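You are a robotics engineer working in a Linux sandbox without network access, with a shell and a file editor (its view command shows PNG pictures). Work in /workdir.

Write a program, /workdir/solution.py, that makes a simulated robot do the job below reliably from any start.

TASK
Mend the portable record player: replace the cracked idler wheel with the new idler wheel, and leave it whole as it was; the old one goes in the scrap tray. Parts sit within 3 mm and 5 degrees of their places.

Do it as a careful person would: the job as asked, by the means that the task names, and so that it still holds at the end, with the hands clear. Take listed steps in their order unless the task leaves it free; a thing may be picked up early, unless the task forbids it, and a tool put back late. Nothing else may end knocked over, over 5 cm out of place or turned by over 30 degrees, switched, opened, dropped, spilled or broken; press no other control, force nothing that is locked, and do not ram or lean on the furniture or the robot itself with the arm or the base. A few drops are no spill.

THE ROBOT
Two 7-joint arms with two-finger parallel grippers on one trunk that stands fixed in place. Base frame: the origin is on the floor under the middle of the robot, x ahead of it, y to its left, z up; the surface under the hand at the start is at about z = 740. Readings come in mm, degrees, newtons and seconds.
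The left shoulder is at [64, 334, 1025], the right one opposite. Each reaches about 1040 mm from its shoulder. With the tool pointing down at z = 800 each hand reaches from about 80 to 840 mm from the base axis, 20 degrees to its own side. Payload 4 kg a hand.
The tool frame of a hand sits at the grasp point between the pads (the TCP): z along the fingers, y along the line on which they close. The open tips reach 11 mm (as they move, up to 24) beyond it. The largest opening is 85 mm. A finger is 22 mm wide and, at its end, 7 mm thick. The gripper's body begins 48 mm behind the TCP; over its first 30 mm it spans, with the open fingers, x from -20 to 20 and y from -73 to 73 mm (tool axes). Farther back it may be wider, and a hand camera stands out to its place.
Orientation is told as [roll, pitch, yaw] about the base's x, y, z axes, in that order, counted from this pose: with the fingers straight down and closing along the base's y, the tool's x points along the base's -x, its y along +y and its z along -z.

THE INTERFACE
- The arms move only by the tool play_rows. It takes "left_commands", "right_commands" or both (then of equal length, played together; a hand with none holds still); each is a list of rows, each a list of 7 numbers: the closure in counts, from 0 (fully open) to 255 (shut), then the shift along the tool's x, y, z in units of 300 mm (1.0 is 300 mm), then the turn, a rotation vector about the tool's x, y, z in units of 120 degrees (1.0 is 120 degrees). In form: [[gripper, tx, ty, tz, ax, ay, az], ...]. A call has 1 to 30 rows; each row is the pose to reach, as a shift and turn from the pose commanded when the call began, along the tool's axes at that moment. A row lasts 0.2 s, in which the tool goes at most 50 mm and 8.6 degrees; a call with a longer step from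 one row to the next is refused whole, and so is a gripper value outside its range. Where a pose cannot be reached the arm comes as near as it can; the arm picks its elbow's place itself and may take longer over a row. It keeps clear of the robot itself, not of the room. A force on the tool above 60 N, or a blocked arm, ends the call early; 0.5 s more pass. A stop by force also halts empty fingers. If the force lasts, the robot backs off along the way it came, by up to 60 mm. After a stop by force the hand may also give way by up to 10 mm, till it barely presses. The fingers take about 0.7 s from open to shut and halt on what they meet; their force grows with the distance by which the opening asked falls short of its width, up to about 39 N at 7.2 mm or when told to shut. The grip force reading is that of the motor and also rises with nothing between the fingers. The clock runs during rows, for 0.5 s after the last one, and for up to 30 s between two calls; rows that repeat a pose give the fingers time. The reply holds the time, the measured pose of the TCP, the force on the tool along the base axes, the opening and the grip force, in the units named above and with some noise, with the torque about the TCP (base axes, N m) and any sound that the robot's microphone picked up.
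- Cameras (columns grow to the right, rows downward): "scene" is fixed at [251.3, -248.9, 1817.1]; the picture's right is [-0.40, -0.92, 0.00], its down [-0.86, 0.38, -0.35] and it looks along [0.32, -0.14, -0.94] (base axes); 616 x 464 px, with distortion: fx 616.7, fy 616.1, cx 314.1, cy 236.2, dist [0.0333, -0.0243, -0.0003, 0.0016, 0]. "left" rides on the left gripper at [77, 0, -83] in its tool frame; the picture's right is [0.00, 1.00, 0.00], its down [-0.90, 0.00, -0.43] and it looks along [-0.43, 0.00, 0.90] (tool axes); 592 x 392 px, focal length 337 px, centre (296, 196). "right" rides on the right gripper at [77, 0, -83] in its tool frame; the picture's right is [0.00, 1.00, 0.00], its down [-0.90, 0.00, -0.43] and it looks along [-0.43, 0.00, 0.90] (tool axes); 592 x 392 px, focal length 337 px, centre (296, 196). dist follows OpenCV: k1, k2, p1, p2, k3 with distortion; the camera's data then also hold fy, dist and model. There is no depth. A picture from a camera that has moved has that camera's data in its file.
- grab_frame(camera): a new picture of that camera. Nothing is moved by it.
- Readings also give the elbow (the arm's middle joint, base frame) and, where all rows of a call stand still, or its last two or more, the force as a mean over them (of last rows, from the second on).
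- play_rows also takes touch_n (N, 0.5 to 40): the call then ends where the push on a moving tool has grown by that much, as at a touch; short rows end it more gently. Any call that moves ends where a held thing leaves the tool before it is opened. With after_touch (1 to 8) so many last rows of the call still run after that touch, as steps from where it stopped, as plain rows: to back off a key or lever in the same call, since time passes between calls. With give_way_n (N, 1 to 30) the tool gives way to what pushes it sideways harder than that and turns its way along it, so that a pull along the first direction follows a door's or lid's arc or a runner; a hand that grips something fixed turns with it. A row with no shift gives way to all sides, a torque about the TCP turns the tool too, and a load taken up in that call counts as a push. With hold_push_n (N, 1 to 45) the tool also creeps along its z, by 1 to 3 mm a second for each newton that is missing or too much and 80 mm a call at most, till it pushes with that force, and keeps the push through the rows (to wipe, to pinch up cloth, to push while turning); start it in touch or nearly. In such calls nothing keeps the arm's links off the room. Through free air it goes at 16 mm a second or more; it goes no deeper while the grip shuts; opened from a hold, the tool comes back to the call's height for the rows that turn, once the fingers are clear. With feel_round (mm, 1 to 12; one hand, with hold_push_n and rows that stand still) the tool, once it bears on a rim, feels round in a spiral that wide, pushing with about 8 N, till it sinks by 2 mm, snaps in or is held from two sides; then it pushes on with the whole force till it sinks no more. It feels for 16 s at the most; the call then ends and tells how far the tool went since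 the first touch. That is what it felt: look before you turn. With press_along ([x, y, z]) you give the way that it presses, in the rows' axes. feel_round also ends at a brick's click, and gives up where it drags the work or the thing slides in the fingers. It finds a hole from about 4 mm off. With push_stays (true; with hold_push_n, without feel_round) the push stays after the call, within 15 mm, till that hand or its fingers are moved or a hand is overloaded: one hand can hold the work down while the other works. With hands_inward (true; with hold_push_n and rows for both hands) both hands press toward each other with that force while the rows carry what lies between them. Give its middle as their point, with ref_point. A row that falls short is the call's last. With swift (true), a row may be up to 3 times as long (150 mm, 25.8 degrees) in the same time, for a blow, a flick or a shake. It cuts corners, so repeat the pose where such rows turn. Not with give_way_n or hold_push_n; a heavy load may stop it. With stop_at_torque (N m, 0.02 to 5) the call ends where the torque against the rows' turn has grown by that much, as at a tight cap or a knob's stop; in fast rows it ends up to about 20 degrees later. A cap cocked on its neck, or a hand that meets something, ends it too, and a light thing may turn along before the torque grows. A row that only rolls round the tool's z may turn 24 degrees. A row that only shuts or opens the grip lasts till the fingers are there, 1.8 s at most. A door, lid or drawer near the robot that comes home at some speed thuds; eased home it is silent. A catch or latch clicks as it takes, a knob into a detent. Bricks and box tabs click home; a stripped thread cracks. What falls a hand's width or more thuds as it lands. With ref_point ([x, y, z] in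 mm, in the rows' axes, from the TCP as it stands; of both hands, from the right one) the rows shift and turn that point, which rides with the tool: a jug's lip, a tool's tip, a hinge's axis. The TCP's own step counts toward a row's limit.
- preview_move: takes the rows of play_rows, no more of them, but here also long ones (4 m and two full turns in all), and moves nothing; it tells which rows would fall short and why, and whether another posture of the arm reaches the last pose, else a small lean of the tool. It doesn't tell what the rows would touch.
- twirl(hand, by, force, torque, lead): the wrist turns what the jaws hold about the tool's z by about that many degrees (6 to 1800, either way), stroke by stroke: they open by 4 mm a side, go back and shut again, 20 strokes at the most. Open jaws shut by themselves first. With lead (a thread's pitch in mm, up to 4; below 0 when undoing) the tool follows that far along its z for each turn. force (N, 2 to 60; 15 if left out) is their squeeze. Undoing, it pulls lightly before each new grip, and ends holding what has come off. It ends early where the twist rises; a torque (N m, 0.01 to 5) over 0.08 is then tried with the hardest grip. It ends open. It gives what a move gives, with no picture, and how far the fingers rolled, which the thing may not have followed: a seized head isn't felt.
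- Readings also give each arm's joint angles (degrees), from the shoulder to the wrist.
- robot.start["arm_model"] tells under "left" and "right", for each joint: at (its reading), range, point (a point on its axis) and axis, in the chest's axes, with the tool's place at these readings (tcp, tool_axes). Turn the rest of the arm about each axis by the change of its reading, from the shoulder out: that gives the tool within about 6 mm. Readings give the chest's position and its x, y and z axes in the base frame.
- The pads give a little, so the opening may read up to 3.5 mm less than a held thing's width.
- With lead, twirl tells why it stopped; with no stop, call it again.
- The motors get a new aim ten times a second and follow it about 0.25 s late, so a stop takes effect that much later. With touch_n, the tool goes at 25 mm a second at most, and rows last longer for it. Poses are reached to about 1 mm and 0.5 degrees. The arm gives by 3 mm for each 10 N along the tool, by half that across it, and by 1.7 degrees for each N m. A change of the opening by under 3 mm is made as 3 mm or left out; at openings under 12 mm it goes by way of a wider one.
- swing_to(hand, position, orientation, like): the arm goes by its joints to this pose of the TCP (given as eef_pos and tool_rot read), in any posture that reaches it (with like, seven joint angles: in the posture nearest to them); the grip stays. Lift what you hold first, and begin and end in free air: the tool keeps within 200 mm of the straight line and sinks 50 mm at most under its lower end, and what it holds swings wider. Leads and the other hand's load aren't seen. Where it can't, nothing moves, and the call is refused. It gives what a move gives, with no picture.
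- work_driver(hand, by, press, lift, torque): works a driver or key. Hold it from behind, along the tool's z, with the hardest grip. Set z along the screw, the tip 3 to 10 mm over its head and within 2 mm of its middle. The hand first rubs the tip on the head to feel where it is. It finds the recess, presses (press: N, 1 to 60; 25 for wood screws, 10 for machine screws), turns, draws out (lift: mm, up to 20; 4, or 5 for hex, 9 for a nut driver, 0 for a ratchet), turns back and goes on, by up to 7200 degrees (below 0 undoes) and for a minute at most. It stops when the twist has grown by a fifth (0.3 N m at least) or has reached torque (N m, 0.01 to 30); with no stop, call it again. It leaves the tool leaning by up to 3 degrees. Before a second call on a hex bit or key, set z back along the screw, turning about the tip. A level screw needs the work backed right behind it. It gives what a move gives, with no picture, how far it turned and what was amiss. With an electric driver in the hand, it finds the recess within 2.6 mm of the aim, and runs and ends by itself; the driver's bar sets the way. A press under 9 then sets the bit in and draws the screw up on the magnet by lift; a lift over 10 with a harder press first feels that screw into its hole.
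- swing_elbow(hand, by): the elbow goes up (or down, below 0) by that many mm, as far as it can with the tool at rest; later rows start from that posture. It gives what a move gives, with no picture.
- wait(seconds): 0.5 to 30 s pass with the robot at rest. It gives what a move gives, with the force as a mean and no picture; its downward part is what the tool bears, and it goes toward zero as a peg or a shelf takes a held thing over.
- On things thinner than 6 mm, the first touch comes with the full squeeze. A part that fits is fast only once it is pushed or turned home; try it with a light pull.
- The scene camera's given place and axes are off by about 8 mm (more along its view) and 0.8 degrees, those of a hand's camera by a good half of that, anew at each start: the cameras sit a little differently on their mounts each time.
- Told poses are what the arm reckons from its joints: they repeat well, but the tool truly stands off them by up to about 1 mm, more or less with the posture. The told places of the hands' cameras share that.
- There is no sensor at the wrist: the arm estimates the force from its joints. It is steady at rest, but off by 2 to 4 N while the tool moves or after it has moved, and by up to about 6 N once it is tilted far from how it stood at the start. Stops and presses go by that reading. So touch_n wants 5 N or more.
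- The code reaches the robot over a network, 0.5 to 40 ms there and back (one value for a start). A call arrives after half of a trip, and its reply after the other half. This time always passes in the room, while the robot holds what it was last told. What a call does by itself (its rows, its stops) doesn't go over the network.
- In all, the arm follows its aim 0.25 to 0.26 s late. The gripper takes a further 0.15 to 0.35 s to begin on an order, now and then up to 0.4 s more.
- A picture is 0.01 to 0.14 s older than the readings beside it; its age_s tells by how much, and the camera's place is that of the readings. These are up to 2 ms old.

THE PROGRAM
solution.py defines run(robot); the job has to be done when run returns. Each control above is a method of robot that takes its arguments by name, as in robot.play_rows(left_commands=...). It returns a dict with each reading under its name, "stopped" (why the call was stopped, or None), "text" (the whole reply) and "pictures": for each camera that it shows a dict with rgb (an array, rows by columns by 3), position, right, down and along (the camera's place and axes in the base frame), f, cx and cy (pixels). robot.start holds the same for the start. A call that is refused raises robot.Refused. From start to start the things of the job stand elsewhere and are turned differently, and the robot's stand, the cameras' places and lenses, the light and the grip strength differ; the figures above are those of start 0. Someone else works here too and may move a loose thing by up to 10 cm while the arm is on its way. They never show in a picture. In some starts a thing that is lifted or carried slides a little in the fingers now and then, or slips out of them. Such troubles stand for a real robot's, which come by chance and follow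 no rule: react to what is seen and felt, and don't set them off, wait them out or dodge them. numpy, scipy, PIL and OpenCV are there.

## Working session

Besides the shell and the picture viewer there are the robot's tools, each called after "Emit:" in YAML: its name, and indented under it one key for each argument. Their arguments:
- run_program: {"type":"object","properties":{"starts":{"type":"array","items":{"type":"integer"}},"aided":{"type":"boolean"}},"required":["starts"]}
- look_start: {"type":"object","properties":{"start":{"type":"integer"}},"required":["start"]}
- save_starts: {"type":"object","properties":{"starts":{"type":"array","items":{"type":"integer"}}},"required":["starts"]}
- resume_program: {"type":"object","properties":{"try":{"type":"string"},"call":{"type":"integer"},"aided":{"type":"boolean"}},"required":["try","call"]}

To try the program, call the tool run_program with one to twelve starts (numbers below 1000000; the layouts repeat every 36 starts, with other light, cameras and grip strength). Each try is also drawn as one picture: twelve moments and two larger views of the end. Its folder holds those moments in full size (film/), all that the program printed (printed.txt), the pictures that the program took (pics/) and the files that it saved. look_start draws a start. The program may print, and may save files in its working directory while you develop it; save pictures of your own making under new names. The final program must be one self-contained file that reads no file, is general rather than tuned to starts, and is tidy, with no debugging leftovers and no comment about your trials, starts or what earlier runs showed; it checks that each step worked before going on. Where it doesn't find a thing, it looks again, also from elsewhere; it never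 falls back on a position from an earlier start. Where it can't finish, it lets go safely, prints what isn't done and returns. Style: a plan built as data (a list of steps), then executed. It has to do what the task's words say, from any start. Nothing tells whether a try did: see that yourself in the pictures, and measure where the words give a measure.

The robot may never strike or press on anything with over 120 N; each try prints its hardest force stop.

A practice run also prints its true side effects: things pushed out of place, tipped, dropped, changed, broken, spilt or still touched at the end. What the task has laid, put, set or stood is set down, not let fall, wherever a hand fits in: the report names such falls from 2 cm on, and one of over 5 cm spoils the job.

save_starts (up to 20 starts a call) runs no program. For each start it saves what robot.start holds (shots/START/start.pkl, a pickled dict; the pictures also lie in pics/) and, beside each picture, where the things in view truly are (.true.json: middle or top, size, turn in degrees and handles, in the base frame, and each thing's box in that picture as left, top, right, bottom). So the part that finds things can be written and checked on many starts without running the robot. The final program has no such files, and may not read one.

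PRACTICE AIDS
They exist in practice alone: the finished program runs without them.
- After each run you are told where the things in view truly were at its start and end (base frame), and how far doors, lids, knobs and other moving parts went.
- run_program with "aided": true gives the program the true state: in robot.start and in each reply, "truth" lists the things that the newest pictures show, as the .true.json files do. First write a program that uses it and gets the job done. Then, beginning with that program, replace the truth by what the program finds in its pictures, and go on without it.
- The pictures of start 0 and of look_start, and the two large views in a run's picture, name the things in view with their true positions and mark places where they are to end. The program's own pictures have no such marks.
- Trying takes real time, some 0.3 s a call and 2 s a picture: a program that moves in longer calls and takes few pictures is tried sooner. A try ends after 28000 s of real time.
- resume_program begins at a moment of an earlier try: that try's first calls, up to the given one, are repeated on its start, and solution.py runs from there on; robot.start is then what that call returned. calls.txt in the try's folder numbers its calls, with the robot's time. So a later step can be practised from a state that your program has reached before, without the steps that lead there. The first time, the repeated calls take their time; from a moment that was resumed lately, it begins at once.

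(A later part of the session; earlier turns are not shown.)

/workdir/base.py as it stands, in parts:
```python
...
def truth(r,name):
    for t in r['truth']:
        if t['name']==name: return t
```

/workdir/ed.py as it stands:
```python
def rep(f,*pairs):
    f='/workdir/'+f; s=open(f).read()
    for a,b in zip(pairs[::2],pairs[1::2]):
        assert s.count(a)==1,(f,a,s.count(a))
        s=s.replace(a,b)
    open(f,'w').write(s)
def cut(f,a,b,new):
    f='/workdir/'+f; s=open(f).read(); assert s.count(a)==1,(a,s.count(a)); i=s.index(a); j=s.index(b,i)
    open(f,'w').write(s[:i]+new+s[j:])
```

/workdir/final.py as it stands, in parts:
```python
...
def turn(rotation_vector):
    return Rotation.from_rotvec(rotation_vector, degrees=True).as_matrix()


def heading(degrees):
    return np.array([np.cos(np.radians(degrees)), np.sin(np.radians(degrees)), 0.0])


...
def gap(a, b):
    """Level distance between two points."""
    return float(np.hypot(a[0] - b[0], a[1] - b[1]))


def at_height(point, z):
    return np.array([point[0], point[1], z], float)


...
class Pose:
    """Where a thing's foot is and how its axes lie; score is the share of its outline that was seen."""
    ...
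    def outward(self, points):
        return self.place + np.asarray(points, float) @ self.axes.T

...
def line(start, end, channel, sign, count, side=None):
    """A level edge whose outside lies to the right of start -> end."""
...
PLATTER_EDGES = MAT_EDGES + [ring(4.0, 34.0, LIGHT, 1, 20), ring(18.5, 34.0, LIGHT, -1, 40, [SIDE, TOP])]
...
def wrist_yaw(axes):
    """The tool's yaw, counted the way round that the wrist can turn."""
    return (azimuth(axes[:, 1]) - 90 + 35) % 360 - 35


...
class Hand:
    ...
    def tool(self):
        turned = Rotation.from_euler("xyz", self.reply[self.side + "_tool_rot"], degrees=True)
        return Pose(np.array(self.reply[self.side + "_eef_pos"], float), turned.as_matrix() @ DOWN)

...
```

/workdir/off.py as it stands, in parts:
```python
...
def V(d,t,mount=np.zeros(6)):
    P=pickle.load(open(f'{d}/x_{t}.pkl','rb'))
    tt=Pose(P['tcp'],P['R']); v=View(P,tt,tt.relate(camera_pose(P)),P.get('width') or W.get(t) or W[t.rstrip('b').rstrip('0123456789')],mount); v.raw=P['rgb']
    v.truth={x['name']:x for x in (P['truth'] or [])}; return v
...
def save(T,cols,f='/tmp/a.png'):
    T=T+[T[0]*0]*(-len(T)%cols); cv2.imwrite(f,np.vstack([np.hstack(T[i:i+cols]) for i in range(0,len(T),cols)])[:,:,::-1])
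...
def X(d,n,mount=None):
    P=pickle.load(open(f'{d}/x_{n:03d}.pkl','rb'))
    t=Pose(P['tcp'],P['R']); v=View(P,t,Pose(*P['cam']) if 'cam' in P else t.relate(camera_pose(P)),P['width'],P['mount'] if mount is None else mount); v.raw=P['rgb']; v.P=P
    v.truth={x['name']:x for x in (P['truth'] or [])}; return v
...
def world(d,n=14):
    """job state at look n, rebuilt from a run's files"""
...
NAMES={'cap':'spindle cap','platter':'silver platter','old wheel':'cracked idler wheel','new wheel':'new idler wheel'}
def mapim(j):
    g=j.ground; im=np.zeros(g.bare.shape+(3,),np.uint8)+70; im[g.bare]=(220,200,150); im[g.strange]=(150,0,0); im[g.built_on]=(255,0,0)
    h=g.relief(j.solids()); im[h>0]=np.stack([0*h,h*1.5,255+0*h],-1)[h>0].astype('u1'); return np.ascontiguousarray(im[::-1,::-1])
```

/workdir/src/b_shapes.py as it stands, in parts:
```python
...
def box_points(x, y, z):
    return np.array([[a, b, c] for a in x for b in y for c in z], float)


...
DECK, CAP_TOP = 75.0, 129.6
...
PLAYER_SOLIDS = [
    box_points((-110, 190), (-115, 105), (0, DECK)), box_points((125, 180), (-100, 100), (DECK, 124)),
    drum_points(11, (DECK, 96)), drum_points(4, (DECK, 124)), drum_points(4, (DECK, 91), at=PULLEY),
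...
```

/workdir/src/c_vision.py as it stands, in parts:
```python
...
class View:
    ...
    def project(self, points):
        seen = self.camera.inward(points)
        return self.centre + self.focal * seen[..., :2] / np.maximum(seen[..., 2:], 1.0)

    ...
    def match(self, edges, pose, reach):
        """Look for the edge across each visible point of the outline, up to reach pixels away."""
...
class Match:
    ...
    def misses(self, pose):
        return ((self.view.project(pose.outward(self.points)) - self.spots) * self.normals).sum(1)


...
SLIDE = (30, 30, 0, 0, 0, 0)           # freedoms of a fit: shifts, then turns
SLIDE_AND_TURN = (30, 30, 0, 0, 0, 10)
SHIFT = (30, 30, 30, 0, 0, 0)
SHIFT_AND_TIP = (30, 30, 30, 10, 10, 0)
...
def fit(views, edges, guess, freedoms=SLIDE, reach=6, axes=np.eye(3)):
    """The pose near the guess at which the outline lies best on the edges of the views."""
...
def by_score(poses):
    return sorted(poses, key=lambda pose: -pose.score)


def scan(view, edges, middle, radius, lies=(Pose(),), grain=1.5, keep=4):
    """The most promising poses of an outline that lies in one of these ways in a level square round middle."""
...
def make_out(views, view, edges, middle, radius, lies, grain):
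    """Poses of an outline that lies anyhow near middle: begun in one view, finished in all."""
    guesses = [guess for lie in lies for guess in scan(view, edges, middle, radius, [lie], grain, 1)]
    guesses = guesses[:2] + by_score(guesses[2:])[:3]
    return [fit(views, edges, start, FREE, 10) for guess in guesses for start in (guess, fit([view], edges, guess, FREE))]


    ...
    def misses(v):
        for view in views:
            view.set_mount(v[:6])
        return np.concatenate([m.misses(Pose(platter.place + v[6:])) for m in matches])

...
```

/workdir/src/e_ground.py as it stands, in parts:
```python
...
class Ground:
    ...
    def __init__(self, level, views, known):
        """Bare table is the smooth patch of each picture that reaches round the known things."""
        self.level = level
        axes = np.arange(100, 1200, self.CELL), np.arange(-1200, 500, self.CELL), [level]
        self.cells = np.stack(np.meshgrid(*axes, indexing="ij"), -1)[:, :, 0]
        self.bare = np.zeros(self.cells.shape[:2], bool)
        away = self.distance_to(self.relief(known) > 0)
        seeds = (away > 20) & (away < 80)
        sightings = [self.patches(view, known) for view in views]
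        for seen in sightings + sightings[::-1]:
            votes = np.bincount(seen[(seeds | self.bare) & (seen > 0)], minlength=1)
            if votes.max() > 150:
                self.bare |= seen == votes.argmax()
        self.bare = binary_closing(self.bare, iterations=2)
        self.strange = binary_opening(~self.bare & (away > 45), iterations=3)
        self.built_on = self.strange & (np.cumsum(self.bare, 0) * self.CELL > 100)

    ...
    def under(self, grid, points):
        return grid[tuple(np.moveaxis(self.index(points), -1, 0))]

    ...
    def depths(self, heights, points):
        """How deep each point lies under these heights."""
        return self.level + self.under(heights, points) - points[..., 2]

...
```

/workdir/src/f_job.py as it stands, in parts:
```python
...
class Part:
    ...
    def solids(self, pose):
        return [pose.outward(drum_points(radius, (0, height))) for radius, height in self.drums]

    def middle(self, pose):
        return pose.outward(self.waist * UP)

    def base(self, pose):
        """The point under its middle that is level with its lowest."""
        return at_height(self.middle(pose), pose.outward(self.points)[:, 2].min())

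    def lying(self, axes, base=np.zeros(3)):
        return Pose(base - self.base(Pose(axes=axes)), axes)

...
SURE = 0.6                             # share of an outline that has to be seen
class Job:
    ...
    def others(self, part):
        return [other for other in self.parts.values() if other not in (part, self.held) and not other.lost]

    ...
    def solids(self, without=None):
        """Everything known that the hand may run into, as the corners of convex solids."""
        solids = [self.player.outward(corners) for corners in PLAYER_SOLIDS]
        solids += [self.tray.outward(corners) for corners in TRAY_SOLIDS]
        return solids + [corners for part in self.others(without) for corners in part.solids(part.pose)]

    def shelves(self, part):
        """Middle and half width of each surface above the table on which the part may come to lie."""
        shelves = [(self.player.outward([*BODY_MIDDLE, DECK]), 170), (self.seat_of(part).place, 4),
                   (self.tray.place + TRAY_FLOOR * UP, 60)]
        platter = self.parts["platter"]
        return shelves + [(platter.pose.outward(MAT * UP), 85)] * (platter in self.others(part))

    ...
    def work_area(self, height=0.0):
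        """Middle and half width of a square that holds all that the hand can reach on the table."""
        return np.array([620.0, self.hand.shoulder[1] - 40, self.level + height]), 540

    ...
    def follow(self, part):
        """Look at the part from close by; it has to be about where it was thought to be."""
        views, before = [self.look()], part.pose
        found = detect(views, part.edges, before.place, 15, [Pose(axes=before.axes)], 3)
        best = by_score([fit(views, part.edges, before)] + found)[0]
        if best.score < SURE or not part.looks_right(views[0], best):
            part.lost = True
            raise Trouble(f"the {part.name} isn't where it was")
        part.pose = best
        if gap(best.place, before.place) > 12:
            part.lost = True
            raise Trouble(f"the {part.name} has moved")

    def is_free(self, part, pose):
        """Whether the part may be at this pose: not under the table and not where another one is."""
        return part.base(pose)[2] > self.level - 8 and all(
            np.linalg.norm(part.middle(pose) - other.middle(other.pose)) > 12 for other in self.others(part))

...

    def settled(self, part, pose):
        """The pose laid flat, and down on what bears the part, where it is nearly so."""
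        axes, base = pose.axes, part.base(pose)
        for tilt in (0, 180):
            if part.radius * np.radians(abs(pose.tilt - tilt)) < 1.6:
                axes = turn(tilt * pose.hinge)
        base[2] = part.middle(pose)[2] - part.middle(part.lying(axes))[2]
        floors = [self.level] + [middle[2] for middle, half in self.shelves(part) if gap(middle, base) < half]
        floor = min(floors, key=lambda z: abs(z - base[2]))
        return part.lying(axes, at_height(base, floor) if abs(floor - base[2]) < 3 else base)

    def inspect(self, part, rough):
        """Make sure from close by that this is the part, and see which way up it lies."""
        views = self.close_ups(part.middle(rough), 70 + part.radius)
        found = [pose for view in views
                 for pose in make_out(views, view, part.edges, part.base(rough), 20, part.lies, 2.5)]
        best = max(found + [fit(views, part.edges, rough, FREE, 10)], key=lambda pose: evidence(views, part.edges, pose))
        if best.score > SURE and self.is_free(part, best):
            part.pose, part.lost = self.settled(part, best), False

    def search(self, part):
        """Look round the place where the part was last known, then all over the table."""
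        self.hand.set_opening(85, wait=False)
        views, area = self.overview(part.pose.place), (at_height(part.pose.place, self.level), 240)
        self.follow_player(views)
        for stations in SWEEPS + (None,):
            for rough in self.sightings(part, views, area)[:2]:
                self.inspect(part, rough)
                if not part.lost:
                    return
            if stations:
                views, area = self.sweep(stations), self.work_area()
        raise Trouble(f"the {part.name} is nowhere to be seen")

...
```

View /tmp/a.png

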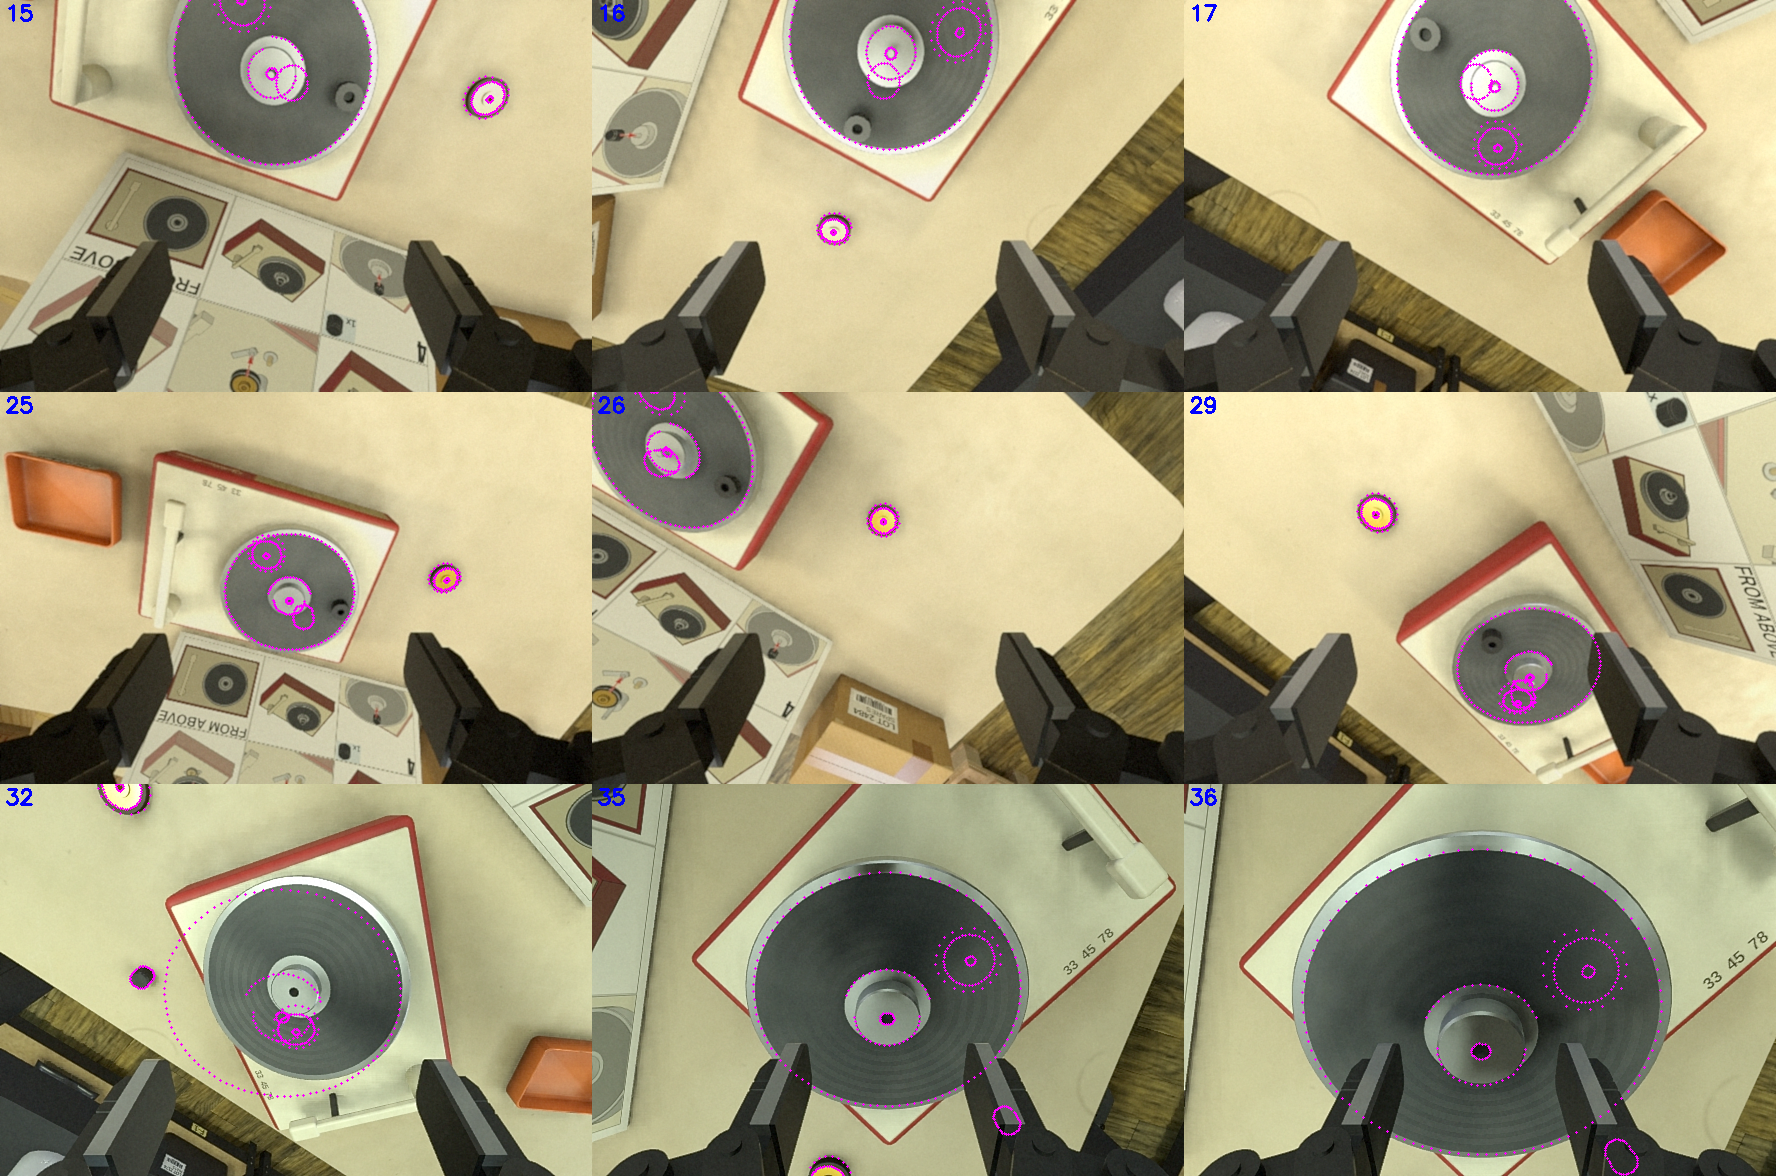

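```bash
cd /workdir && cat > t17.py <<'E'
from off import *
d='runs/017_start18'
for n in (35,36):
    v=X(d,n); p=Pose(*v.P['parts']['platter'])
    for nm,fr in (('SLIDE',SLIDE),('SHIFT',SHIFT),('TIP',SHIFT_AND_TIP),('near',(30,30,.3,.2,.2,0))):
        q=fit([v],PLATTER_EDGES,p,fr); print(n,nm,q.place-p.place,round(q.tilt-p.tilt,1),round(q.score,2))
        for e in PLATTER_EDGES:
            m=v.match([e],q,2); print('      ',m.visible,len(m.points),np.percentile(m.misses(q),[10,50,90]) if len(m.points) else '',end='')
        print()
T=[]
for d in sorted(glob.glob('runs/01[57]_*'))+sorted(glob.glob('runs/013_*'))[:7]:
    j=world(d); T.append(mapim(j))
save(T,4)
# tone arm
d='runs/017_start18'; j=world(d); out=[]
for n in (1,4,5,8):
    v=X(d,n,j.hand.mount)
    for z in (75,118):
        g=np.stack([*np.meshgrid(np.arange(-120,200,.75),np.arange(120,-130,-.75))],-1); px=v.project(j.player.outward(np.dstack([g,0*g[...,:1]+z])))
        im=cv2.remap(v.raw,np.float32(px[...,0]),np.float32(px[...,1]),1)
        for x in (100,125,150,175): cv2.line(im,(int((x+120)/.75),0),(int((x+120)/.75),400),(0,0,255))
        for y in (-100,-50,0,50,100): cv2.line(im,(280,int((120-y)/.75)),(430,int((120-y)/.75)),(0,0,255))
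        out.append(im)
save(out,4,'/tmp/b.png')
E
python3 t17.py
```

```text
35 SLIDE [-0.17 -0.13  0.  ] 0.0 0.83
       22 22 [0.94 1.16 1.25]       54 54 [0.93 1.09 1.2 ]       20 20 [-0.18 -0.1   0.04]       20 20 [0.17 0.23 0.37]       22 22 [-0.5   0.65  1.41]
35 SHIFT [-0.28  0.06 -1.72] 0.0 1.0
       22 22 [-0.07  0.11  0.21]       55 55 [-0.15 -0.02  0.17]       21 21 [-0.26 -0.2  -0.1 ]       20 20 [-0.17  0.25  0.58]       22 22 [-0.14  0.07  1.02]
35 TIP [-0.27  0.01 -1.61] 0.2 0.99
       22 22 [-0.12  0.07  0.17]       55 55 [-0.13 -0.    0.09]       21 21 [-0.32 -0.26 -0.18]       20 20 [-0.1   0.25  0.46]       22 22 [-0.08  0.13  1.04]
35 near [-0.24 -0.05 -1.07] 0.3 0.98
       22 22 [0.13 0.29 0.4 ]       55 55 [0.15 0.28 0.39]       21 21 [-0.37 -0.27 -0.18]       20 20 [0.1  0.21 0.32]       22 22 [0.17 0.34 1.29]
36 SLIDE [-0.11  0.28  0.  ] 0.0 0.45
       15 15 [0.02 0.24 0.36]       56 32 [0.36 1.11 1.75]       19 19 [-1.41 -1.   -0.4 ]       20 20 [-1.26  0.27  1.29]       22 10 [-0.29  1.68  1.97]
36 SHIFT [ 0.1  -0.02 -1.52] 0.0 0.95
       15 15 [-0.03  0.15  0.21]       56 56 [-0.23 -0.03  0.31]       19 19 [-0.19 -0.06  0.12]       20 20 [-0.75  0.06  0.69]       22 20 [-0.08  0.17  1.37]
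36 TIP [-0.14  0.76 -0.98] -1.6 0.85
       12 12 [0.1  0.27 0.43]       59 57 [-0.51 -0.1   0.93]       19 19 [-0.3  -0.12  0.14]       20 20 [-0.19  0.16  0.44]       22 21 [0.95 1.41 1.66]
36 near [ 0.13 -0.07 -1.23] 0.2 0.94
       15 15 [-0.    0.22  0.27]       56 56 [0.03 0.19 0.32]       19 19 [-0.34 -0.23 -0.06]       20 20 [-0.43  0.06  0.32]       22 21 [0.14 0.39 1.47]
```

View /tmp/a.png

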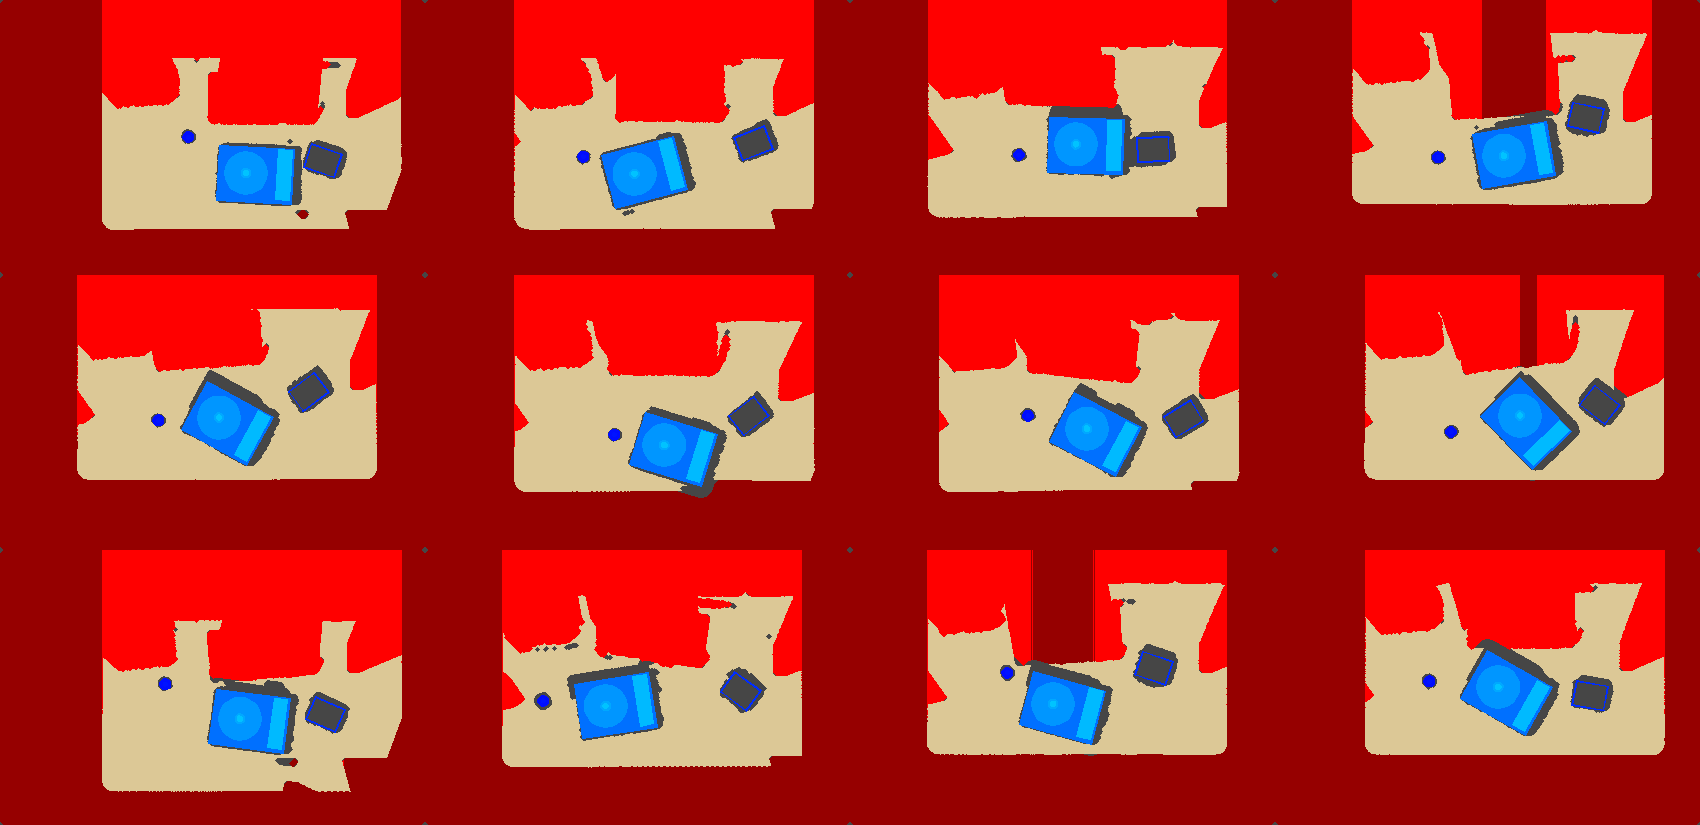

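View /tmp/b.png

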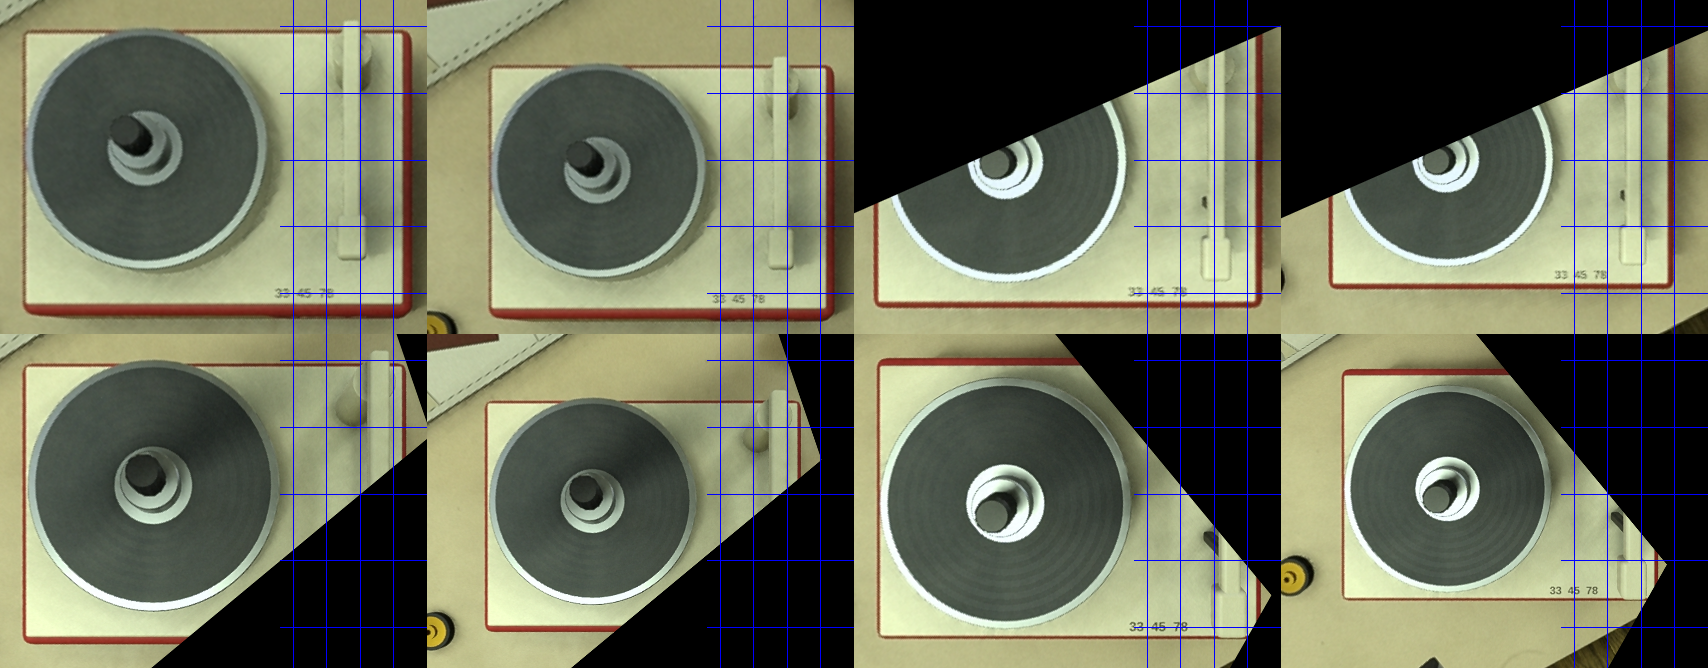

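```bash
cd /workdir && python3 - <<'E'
from ed import *
rep('src/e_ground.py','(np.cumsum(self.bare, 0) * self.CELL > 100)','(np.cumsum(self.bare | (away == 0), 0) * self.CELL > 100)')
rep('src/b_shapes.py','box_points((125, 180), (-100, 100), (DECK, 124))','box_points((130, 160), (-86, 82), (DECK, 124))')
rep('src/c_vision.py','SHIFT = (30','SETTLE = (30, 30, 0.4, 0, 0, 0)\nSHIFT = (30')
rep('src/f_job.py','''        best = by_score([fit(views, part.edges, before)] + found)[0]
''','''        best = by_score([fit(views, part.edges, before)] + found)[0]
        settled = fit(views, part.edges, best, SETTLE)
        if settled.score > best.score + 0.2:
            best = settled
''')
cut('src/f_job.py','    def is_free(self','    def settled(self','''    def could_lie(self, part, pose, relief):
        """Whether the part would rest on something at this pose, and not where another one is."""
        resting = self.ground.depths(relief, pose.outward(part.points)).max() > -7 and part.base(pose)[2] > self.level - 7
        return resting and all(np.linalg.norm(part.middle(pose) - other.middle(other.pose)) > 12
                               for other in self.others(part))

    def sightings(self, part, views, area):
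        """Rough poses of the part in these views, on the table in this area or on anything else; the best first."""
        relief, found, chosen = self.ground.relief(self.solids(part)), [], []
        for shelf in [area] + self.shelves(part):
            hints = [(hint, view) for view in views for edges in part.outlines
                     for hint in scan(view, edges, *shelf, part.lies[:2], part.grain, 3) if self.could_lie(part, hint, relief)]
            for hint, view in sorted(hints, key=lambda pair: -pair[0].score)[:6]:
                found += make_out(views, view, part.edges, part.base(hint), min(part.radius, 40), part.lies, part.grain)
        for pose in found:
            pose.score -= 0.3 * self.ground.under(self.ground.strange, pose.place) + gap(pose.place, part.pose.place) / 2500
        for pose in by_score(found):
            if pose.score > 0.35 and self.could_lie(part, pose, relief) and all(gap(pose.place, c.place) > 40 for c in chosen):
                chosen.append(pose)
        return chosen

''')
rep('src/f_job.py','if best.score > SURE and self.is_free(part, best):','if best.score > SURE and self.could_lie(part, best, self.ground.relief(self.solids(part))):',
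'self.sightings(part, views, area)[:2]','self.sightings(part, views, area)[:3]')
E
./mk.sh
cat > t18.py <<'E'
from off import *
# replay searches offline
def episodes(d):
    L=open(d+'/log.txt').read().split('\n'); out=[]
    for i,l in enumerate(L):
        m=re.match(r'  > (sightings|inspect) (.*)',l)
        if not m: continue
        name=m.group(2).strip()
        if m.group(1)=='sightings':
            ns=[]
            for k in L[i-1::-1]:
                q=re.match(r'      look (\d+)',k)
                if q: ns.append(int(q.group(1)))
                elif k.startswith('  > ') and not k.startswith(('  > follow_player','  > player_in')): break
            out.append(('S',name,ns[::-1]))
        else: out.append(('I',name,[int(q.group(1)) for q in map(lambda k:re.match(r'      look (\d+)',k),L[i:i+16]) if q][:3]))
    return out
if __name__=='__main__':
  ds=[d for g in sys.argv[3:] for d in sorted(glob.glob('runs/'+g))]
  E=[(d,*e) for d in ds for e in episodes(d) if e[0] in sys.argv[2]][int(sys.argv[1])::2]
  for d,kind,name,ns in E:
    if not ns: continue
    j=world(d,ns[0]); V=[X(d,n) for n in ns]; p=j.parts[name]; p.lost=True; t0=time.time()
    tr=[v.truth[NAMES[name]] for v in V if NAMES[name] in v.truth]; tr=tr[-1] if tr else None
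    cen=lambda q: q.outward([0,0,p.drums[-1][1]/2])
    if kind=='S':
        if tr and gap(p.pose.place,tr['centre'])>250 and len(ns)==3: p.pose=Pose(np.array(tr['centre']))
        S=j.sightings(p,V,(at_height(V[0].tool.place,j.level),260) if len(ns)==3 else j.work_area())
        print(d[5:],kind,name,ns[0],tr and tr['tilt'],[(round(np.linalg.norm(cen(q)-tr['centre'])) if tr else np.rint(cen(q)),round(q.tilt),round(float(q.score),2)) for q in S[:4]],round(time.time()-t0),flush=True)
    else:
        prev=[e for e in episodes(d) if e[0]=='S' and e[2] and e[2][-1]<ns[0]][-1][2]
        c=np.mean([v.tool.place+40*heading(wrist_yaw(v.tool.axes)) for v in V],0)
        if not tr or gap(c,tr['centre'])>30: continue
        rough=p.lying(turn([20,0,0]),np.array([*tr['centre'][:2],tr['foot_top_z'][0]])+[3,-2,2])
        j.close_ups=lambda *a: V; j.inspect(p,rough)
        print(d[5:],kind,name,ns[0],'LOST' if p.lost else (cen(p.pose)-tr['centre'],round(p.pose.tilt),tr['tilt']),round(time.time()-t0),flush=True)
E
(python3 t18.py 0 S '016*' '017*' > /tmp/o0 & python3 t18.py 1 S '016*' '017*' > /tmp/o1; wait); cat /tmp/o0 /tmp/o1 | sort
```

```text
1347 final.py
016_start15 S cap 49 90 [(1, 90, 0.91), (320, 92, 0.68), (242, 69, 0.63), (329, 26, 0.61)] 13
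016_start15 S cap 59 180 [(4, 3, 1.0), (149, 106, 0.66), (233, 42, 0.65), (105, 86, 0.63)] 13
016_start15 S cap 69 90 [(1, 90, 1.0), (280, 53, 0.68), (283, 109, 0.6), (98, 97, 0.6)] 13
016_start15 S new wheel 14 0 [(3, 179, 1.0), (520, 48, 0.48), (481, 19, 0.46), (287, 80, 0.45)] 46
016_start15 S new wheel 24 None [(array([ 623., -115.,  748.]), 178, 0.99), (array([ 600., -361.,  826.]), 139, 0.39)] 37
016_start15 S new wheel 34 0 [(1, 178, 0.99), (372, 18, 0.45), (409, 46, 0.36)] 38
017_start16 S cap 15 180 [(423, 41, 0.68), (10, 99, 0.62), (213, 57, 0.57), (272, 37, 0.52)] 19
017_start16 S cap 24 180 [(3, 178, 0.89), (389, 106, 0.6), (230, 105, 0.51), (210, 68, 0.47)] 31
017_start16 S cap 33 180 [(2, 179, 0.91), (115, 90, 0.65), (91, 95, 0.54), (126, 93, 0.53)] 15
017_start16 S cap 40 180 [(2, 179, 0.9), (116, 87, 0.6), (94, 79, 0.57), (195, 88, 0.55)] 17
017_start16 S cap 47 180 [(2, 178, 0.95), (115, 88, 0.59), (89, 99, 0.56), (129, 92, 0.54)] 17
017_start16 S cap 54 180 [(3, 19, 0.82), (114, 92, 0.56), (118, 91, 0.53), (91, 100, 0.53)] 16
017_start17 S cap 104 90 [(4, 90, 1.0), (356, 19, 0.66), (108, 87, 0.58), (535, 9, 0.52)] 11
017_start17 S cap 15 0 [(1, 2, 0.99), (384, 88, 0.54), (208, 102, 0.51), (312, 93, 0.42)] 17
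017_start17 S cap 94 180 [(26, 88, 0.64), (398, 31, 0.46), (194, 86, 0.44), (59, 38, 0.43)] 17
017_start17 S new wheel 57 0 [(3, 177, 0.98), (196, 46, 0.53), (221, 50, 0.51), (272, 74, 0.46)] 55
017_start17 S old wheel 43 0 [(4, 2, 0.91)] 32
017_start17 S platter 29 17 [(1, 16, 0.92)] 25
017_start17 S platter 71 0 [(5, 1, 0.98)] 11
017_start17 S platter 80 30 [(2, 29, 0.92), (333, 46, 0.47)] 26
017_start18 S cap 15 0 [(1, 0, 0.87), (420, 117, 0.58), (155, 40, 0.54), (238, 32, 0.46)] 17
017_start18 S platter 29 18 [(1, 17, 0.99)] 25
017_start18 S platter 37 18 [(2, 17, 1.0)] 29
017_start18 S platter 44 18 [(2, 17, 1.0)] 30
017_start18 S platter 52 18 [(2, 17, 1.0)] 29
017_start18 S platter 59 18 [(2, 17, 1.0)] 34
```

```bash
cd /workdir && ls && wc -l src/* && cat mk.sh
```

```text
base.py
cal.pkl
cal0.py
cal1.py
cal2.py
cal3.pkl
chaos.py
dev.py
dim.py
e1.py
e2.py
e3.py
e4.py
e5.py
e6.py
e7.py
ed.py
final.py
mk.sh
mont.py
off.py
ov.py
pics
rect0.py
runs
shots
show.py
solution.py
src
src_v1
start0
t1.py
t10.py
t11.py
t12.py
t13.py
t14.py
t15.py
t16.py
t17.py
t18.py
t2.py
t3.py
t4.py
t5.py
t6.py
t7.py
t8.py
t9.py
tab.py
   91 src/a_head.py
  107 src/b_shapes.py
  249 src/c_vision.py
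  166 src/d_hand.py
  103 src/e_ground.py
  589 src/f_job.py
   42 src/g_plan.py
 1347 total
#!/bin/bash
cd /workdir; cat src/[a-g]_*.py > final.py
if [ "$1" = final ]; then cp final.py solution.py; else cat final.py dev.py $1 > solution.py; fi
python3 -c "exec(open('/workdir/final.py').read())" && wc -l final.py
```

```bash
cd /workdir && cat src/a_*.py src/b_*.py
```

```text
"""Mend the portable record player: swap its cracked idler wheel for the new one.

The right hand does the work and finds everything with its own camera, by fitting
the outlines of the parts to the edges in its pictures.  Units: mm, degrees, newtons.
"""
from dataclasses import dataclass, field

import cv2
import numpy as np
from scipy.ndimage import (binary_closing, binary_dilation, binary_opening, distance_transform_edt, label,
                           map_coordinates, maximum_filter1d)
from scipy.spatial.transform import Rotation

UP = np.array([0.0, 0.0, 1.0])
LIGHT, YELLOW, RED = range(3)          # colour channels in which an edge shows


class Trouble(Exception):
    """A step went wrong in a way that looking and trying again may mend."""


def turn(rotation_vector):
    return Rotation.from_rotvec(rotation_vector, degrees=True).as_matrix()


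def heading(degrees):
    return np.array([np.cos(np.radians(degrees)), np.sin(np.radians(degrees)), 0.0])


def azimuth(vector):
    return float(np.degrees(np.arctan2(vector[1], vector[0])))


def unit(vectors):
    return vectors / (np.linalg.norm(vectors, axis=-1, keepdims=True) + 1e-9)


def gap(a, b):
    """Level distance between two points."""
    return float(np.hypot(a[0] - b[0], a[1] - b[1]))


def at_height(point, z):
    return np.array([point[0], point[1], z], float)


def tip_reach(opening):
    """How far the fingertips stand beyond the TCP at this opening."""
    return float(np.interp(opening, [0, 22, 36, 44, 60, 85], [24.0, 23.9, 22.7, 21.7, 18.6, 10.8]))


@dataclass
class Pose:
    """Where a thing's foot is and how its axes lie; score is the share of its outline that was seen."""
    place: np.ndarray = field(default_factory=lambda: np.zeros(3))
    axes: np.ndarray = field(default_factory=lambda: np.eye(3))
    score: float = 0.0

    def outward(self, points):
        return self.place + np.asarray(points, float) @ self.axes.T

    def inward(self, points):
        return (np.asarray(points, float) - self.place) @ self.axes

    def carry(self, inner):
        return Pose(self.outward(inner.place), self.axes @ inner.axes, inner.score)

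    def relate(self, outer):
        return Pose(self.inward(outer.place), self.axes.T @ outer.axes, outer.score)

    def nudged(self, change, axes):
        """Shifted along these axes and turned about them."""
        return Pose(self.place + axes @ change[:3], turn(axes @ change[3:6]) @ self.axes, self.score)

    def raised(self, by):
        return Pose(self.place + by * UP, self.axes, self.score)

    @property
    def yaw(self):
        return azimuth(self.axes[:, 0])

    @property
    def tilt(self):
        return float(np.degrees(np.arccos(np.clip(self.axes[2, 2], -1, 1))))

    @property
    def hinge(self):
        """The level line about which it is tilted."""
        return heading(azimuth(self.axes[:, 2]) + 90)


# ---------------------------------------------------------------- outlines
# An outline is a list of pieces.  Given the eye in the thing's own frame, a piece
# gives rows of: point, direction along the edge, outward direction, channel, and
# the sign of the channel's step going outward (0: either way).

BOTTOM, SIDE, BEVEL, TOP = -90, 0, 45, 90              # faces of a round thing, by the rise of their normals


def edge_rows(points, along, outward, channel, sign):
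    columns = [np.broadcast_to(c, points.shape) for c in (points, along, outward)]
    return np.hstack(columns + [np.broadcast_to([channel, sign], (len(points), 2))])


def ring(radius, z, channel, sign, count, faces=(), at=(0, 0)):
    """A circle round the axis.  With faces, it shows where just one of them is turned to the eye."""
    angles = (np.arange(count) + 0.5) * 2 * np.pi / count
    radial = np.stack([np.cos(angles), np.sin(angles), 0 * angles], 1)
    normals = [radial * np.cos(np.radians(face)) + UP * np.sin(np.radians(face)) for face in faces]
    points = np.array([*at, z]) + radius * radial
    rows = edge_rows(points, np.cross(UP, radial), sum(normals) if len(faces) > 1 else radial, channel, sign)

    def piece(eye):
        return rows[sum(((eye - points) * normal).sum(1) > 0 for normal in normals) == 1] if faces else rows
    return piece


def wall(radius, low, high, channel, sign, count, at=(0, 0)):
    """The two side edges of an upright cylinder."""
    def piece(eye):
        toward = eye[:2] - at
        if np.hypot(*toward) < radius + 0.15 * abs(eye[2] - high):
            return np.zeros((0, 11))
        middle, spread = azimuth(toward), np.degrees(np.arccos(radius / np.hypot(*toward)))
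        axis = np.linspace([*at, low], [*at, high], count + 2)[1:-1]
        sides = [heading(middle + spread), heading(middle - spread)]
        return np.vstack([edge_rows(axis + radius * s, UP, s, channel, sign) for s in sides])
    return piece


def line(start, end, channel, sign, count, side=None):
    """A level edge whose outside lies to the right of start -> end."""
    points = np.linspace(start, end, count).astype(float)
    along = unit(points[-1] - points[0])
    outward = np.cross(along, UP)
    rows = edge_rows(points, along, outward, channel, sign)

    def piece(eye):
        near = (eye - points[0]) @ outward > 0
        return rows if side is None or near == (side == "near") else rows[:0]
    return piece


def frame(middle, half, corner, z, channel, sign, count, side=None):
    """The straight parts of a level rectangle with rounded corners."""
    pieces = []
    for k in range(4):
        outward, along = heading(90 * k), heading(90 * k + 90)
        centre = np.array([*middle, z]) + half[k % 2] * outward
        reach = (half[1 - k % 2] - corner) * along
        pieces.append(line(centre - reach, centre + reach, channel, sign, count, side))
    return pieces


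def box_points(x, y, z):
    return np.array([[a, b, c] for a in x for b in y for c in z], float)


def drum_points(radius, heights, at=(0, 0)):
    return np.array([[*at, z] + radius * heading(a) for a in range(0, 360, 15) for z in heights])


# The player's frame: origin on the table under the spindle, x toward the tone arm.
BODY_MIDDLE, BODY_HALF = (40.0, -5.0), (150.0, 110.0)
DECK, CAP_TOP = 75.0, 129.6
MAT = 23.0                             # the top of the platter over its foot
PIN, PULLEY = (40.0, -40.0), (13.4, -48.8)
TRAY_HALF, TRAY_FLOOR, TRAY_RIM = (65.0, 50.0), 4.0, 30.0

PLAYER_SOLIDS = [
    box_points((-110, 190), (-115, 105), (0, DECK)), box_points((130, 160), (-86, 82), (DECK, 124)),
    drum_points(11, (DECK, 96)), drum_points(4, (DECK, 124)), drum_points(4, (DECK, 91), at=PULLEY),
    drum_points(3, (DECK, 93), at=PIN)]
TRAY_SOLIDS = [box_points(x, y, (0, TRAY_RIM)) for x, y in (
    ((-65, 65), (47, 50)), ((-65, 65), (-50, -47)), ((62, 65), (-50, 50)), ((-65, -62), (-50, 50)))]

PLAYER_EDGES = frame(BODY_MIDDLE, (142.3, 102.2), 10, 73.0, RED, 1, 24)
TRAY_EDGES = (frame((0, 0), TRAY_HALF, 10, TRAY_RIM, RED, -1, 12, "far")
              + frame((0, 0), TRAY_HALF, 10, 8.0, RED, -1, 12, "near")[0::2]
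              + frame((0, 0), TRAY_HALF, 10, 25.0, RED, -1, 12, "near")[1::2])          # a label covers the long wall
TRAY_BRIM = np.vstack([box_points(range(-52, 53, 8), (-48, 48), (29,)), box_points((-63, 63), range(-36, 37, 8), (29,))])
MAT_EDGES = [
    ring(79.0, 22.0, LIGHT, 1, 96, [SIDE]), ring(79.0, MAT, LIGHT, 1, 96, [SIDE, TOP]),
    ring(26.0, MAT, LIGHT, -1, 48, [SIDE])]
PLATTER_EDGES = MAT_EDGES + [ring(4.0, 34.0, LIGHT, 1, 20), ring(18.5, 34.0, LIGHT, -1, 40, [SIDE, TOP])]
CAP_EDGES = [
    ring(10.6, 0.0, LIGHT, 1, 32, [BOTTOM, SIDE]), wall(10.6, 0.0, 15.3, LIGHT, 1, 4),
    ring(10.6, 15.3, LIGHT, 1, 32, [SIDE, BEVEL]), ring(9.0, 17.0, LIGHT, 1, 32, [BEVEL, TOP]),
    ring(4.0, 0.0, LIGHT, 1, 14, [BOTTOM])]


def wheel_edges(brass):
    """The outline of an idler wheel; brass is the channel in which its disc stands out from its tyre."""
    return [ring(21.9, 0.0, LIGHT, 1, 20, [BOTTOM, SIDE]), ring(21.9, 8.6, LIGHT, 1, 20, [SIDE, TOP]),
            ring(17.5, 9.0, brass, -1, 48, [TOP]), ring(3.2, 13.0, brass, 1, 14, [TOP]),
            ring(17.5, 0.0, brass, -1, 48, [BOTTOM]), ring(3.2, 0.0, brass, 1, 14, [BOTTOM])]
```

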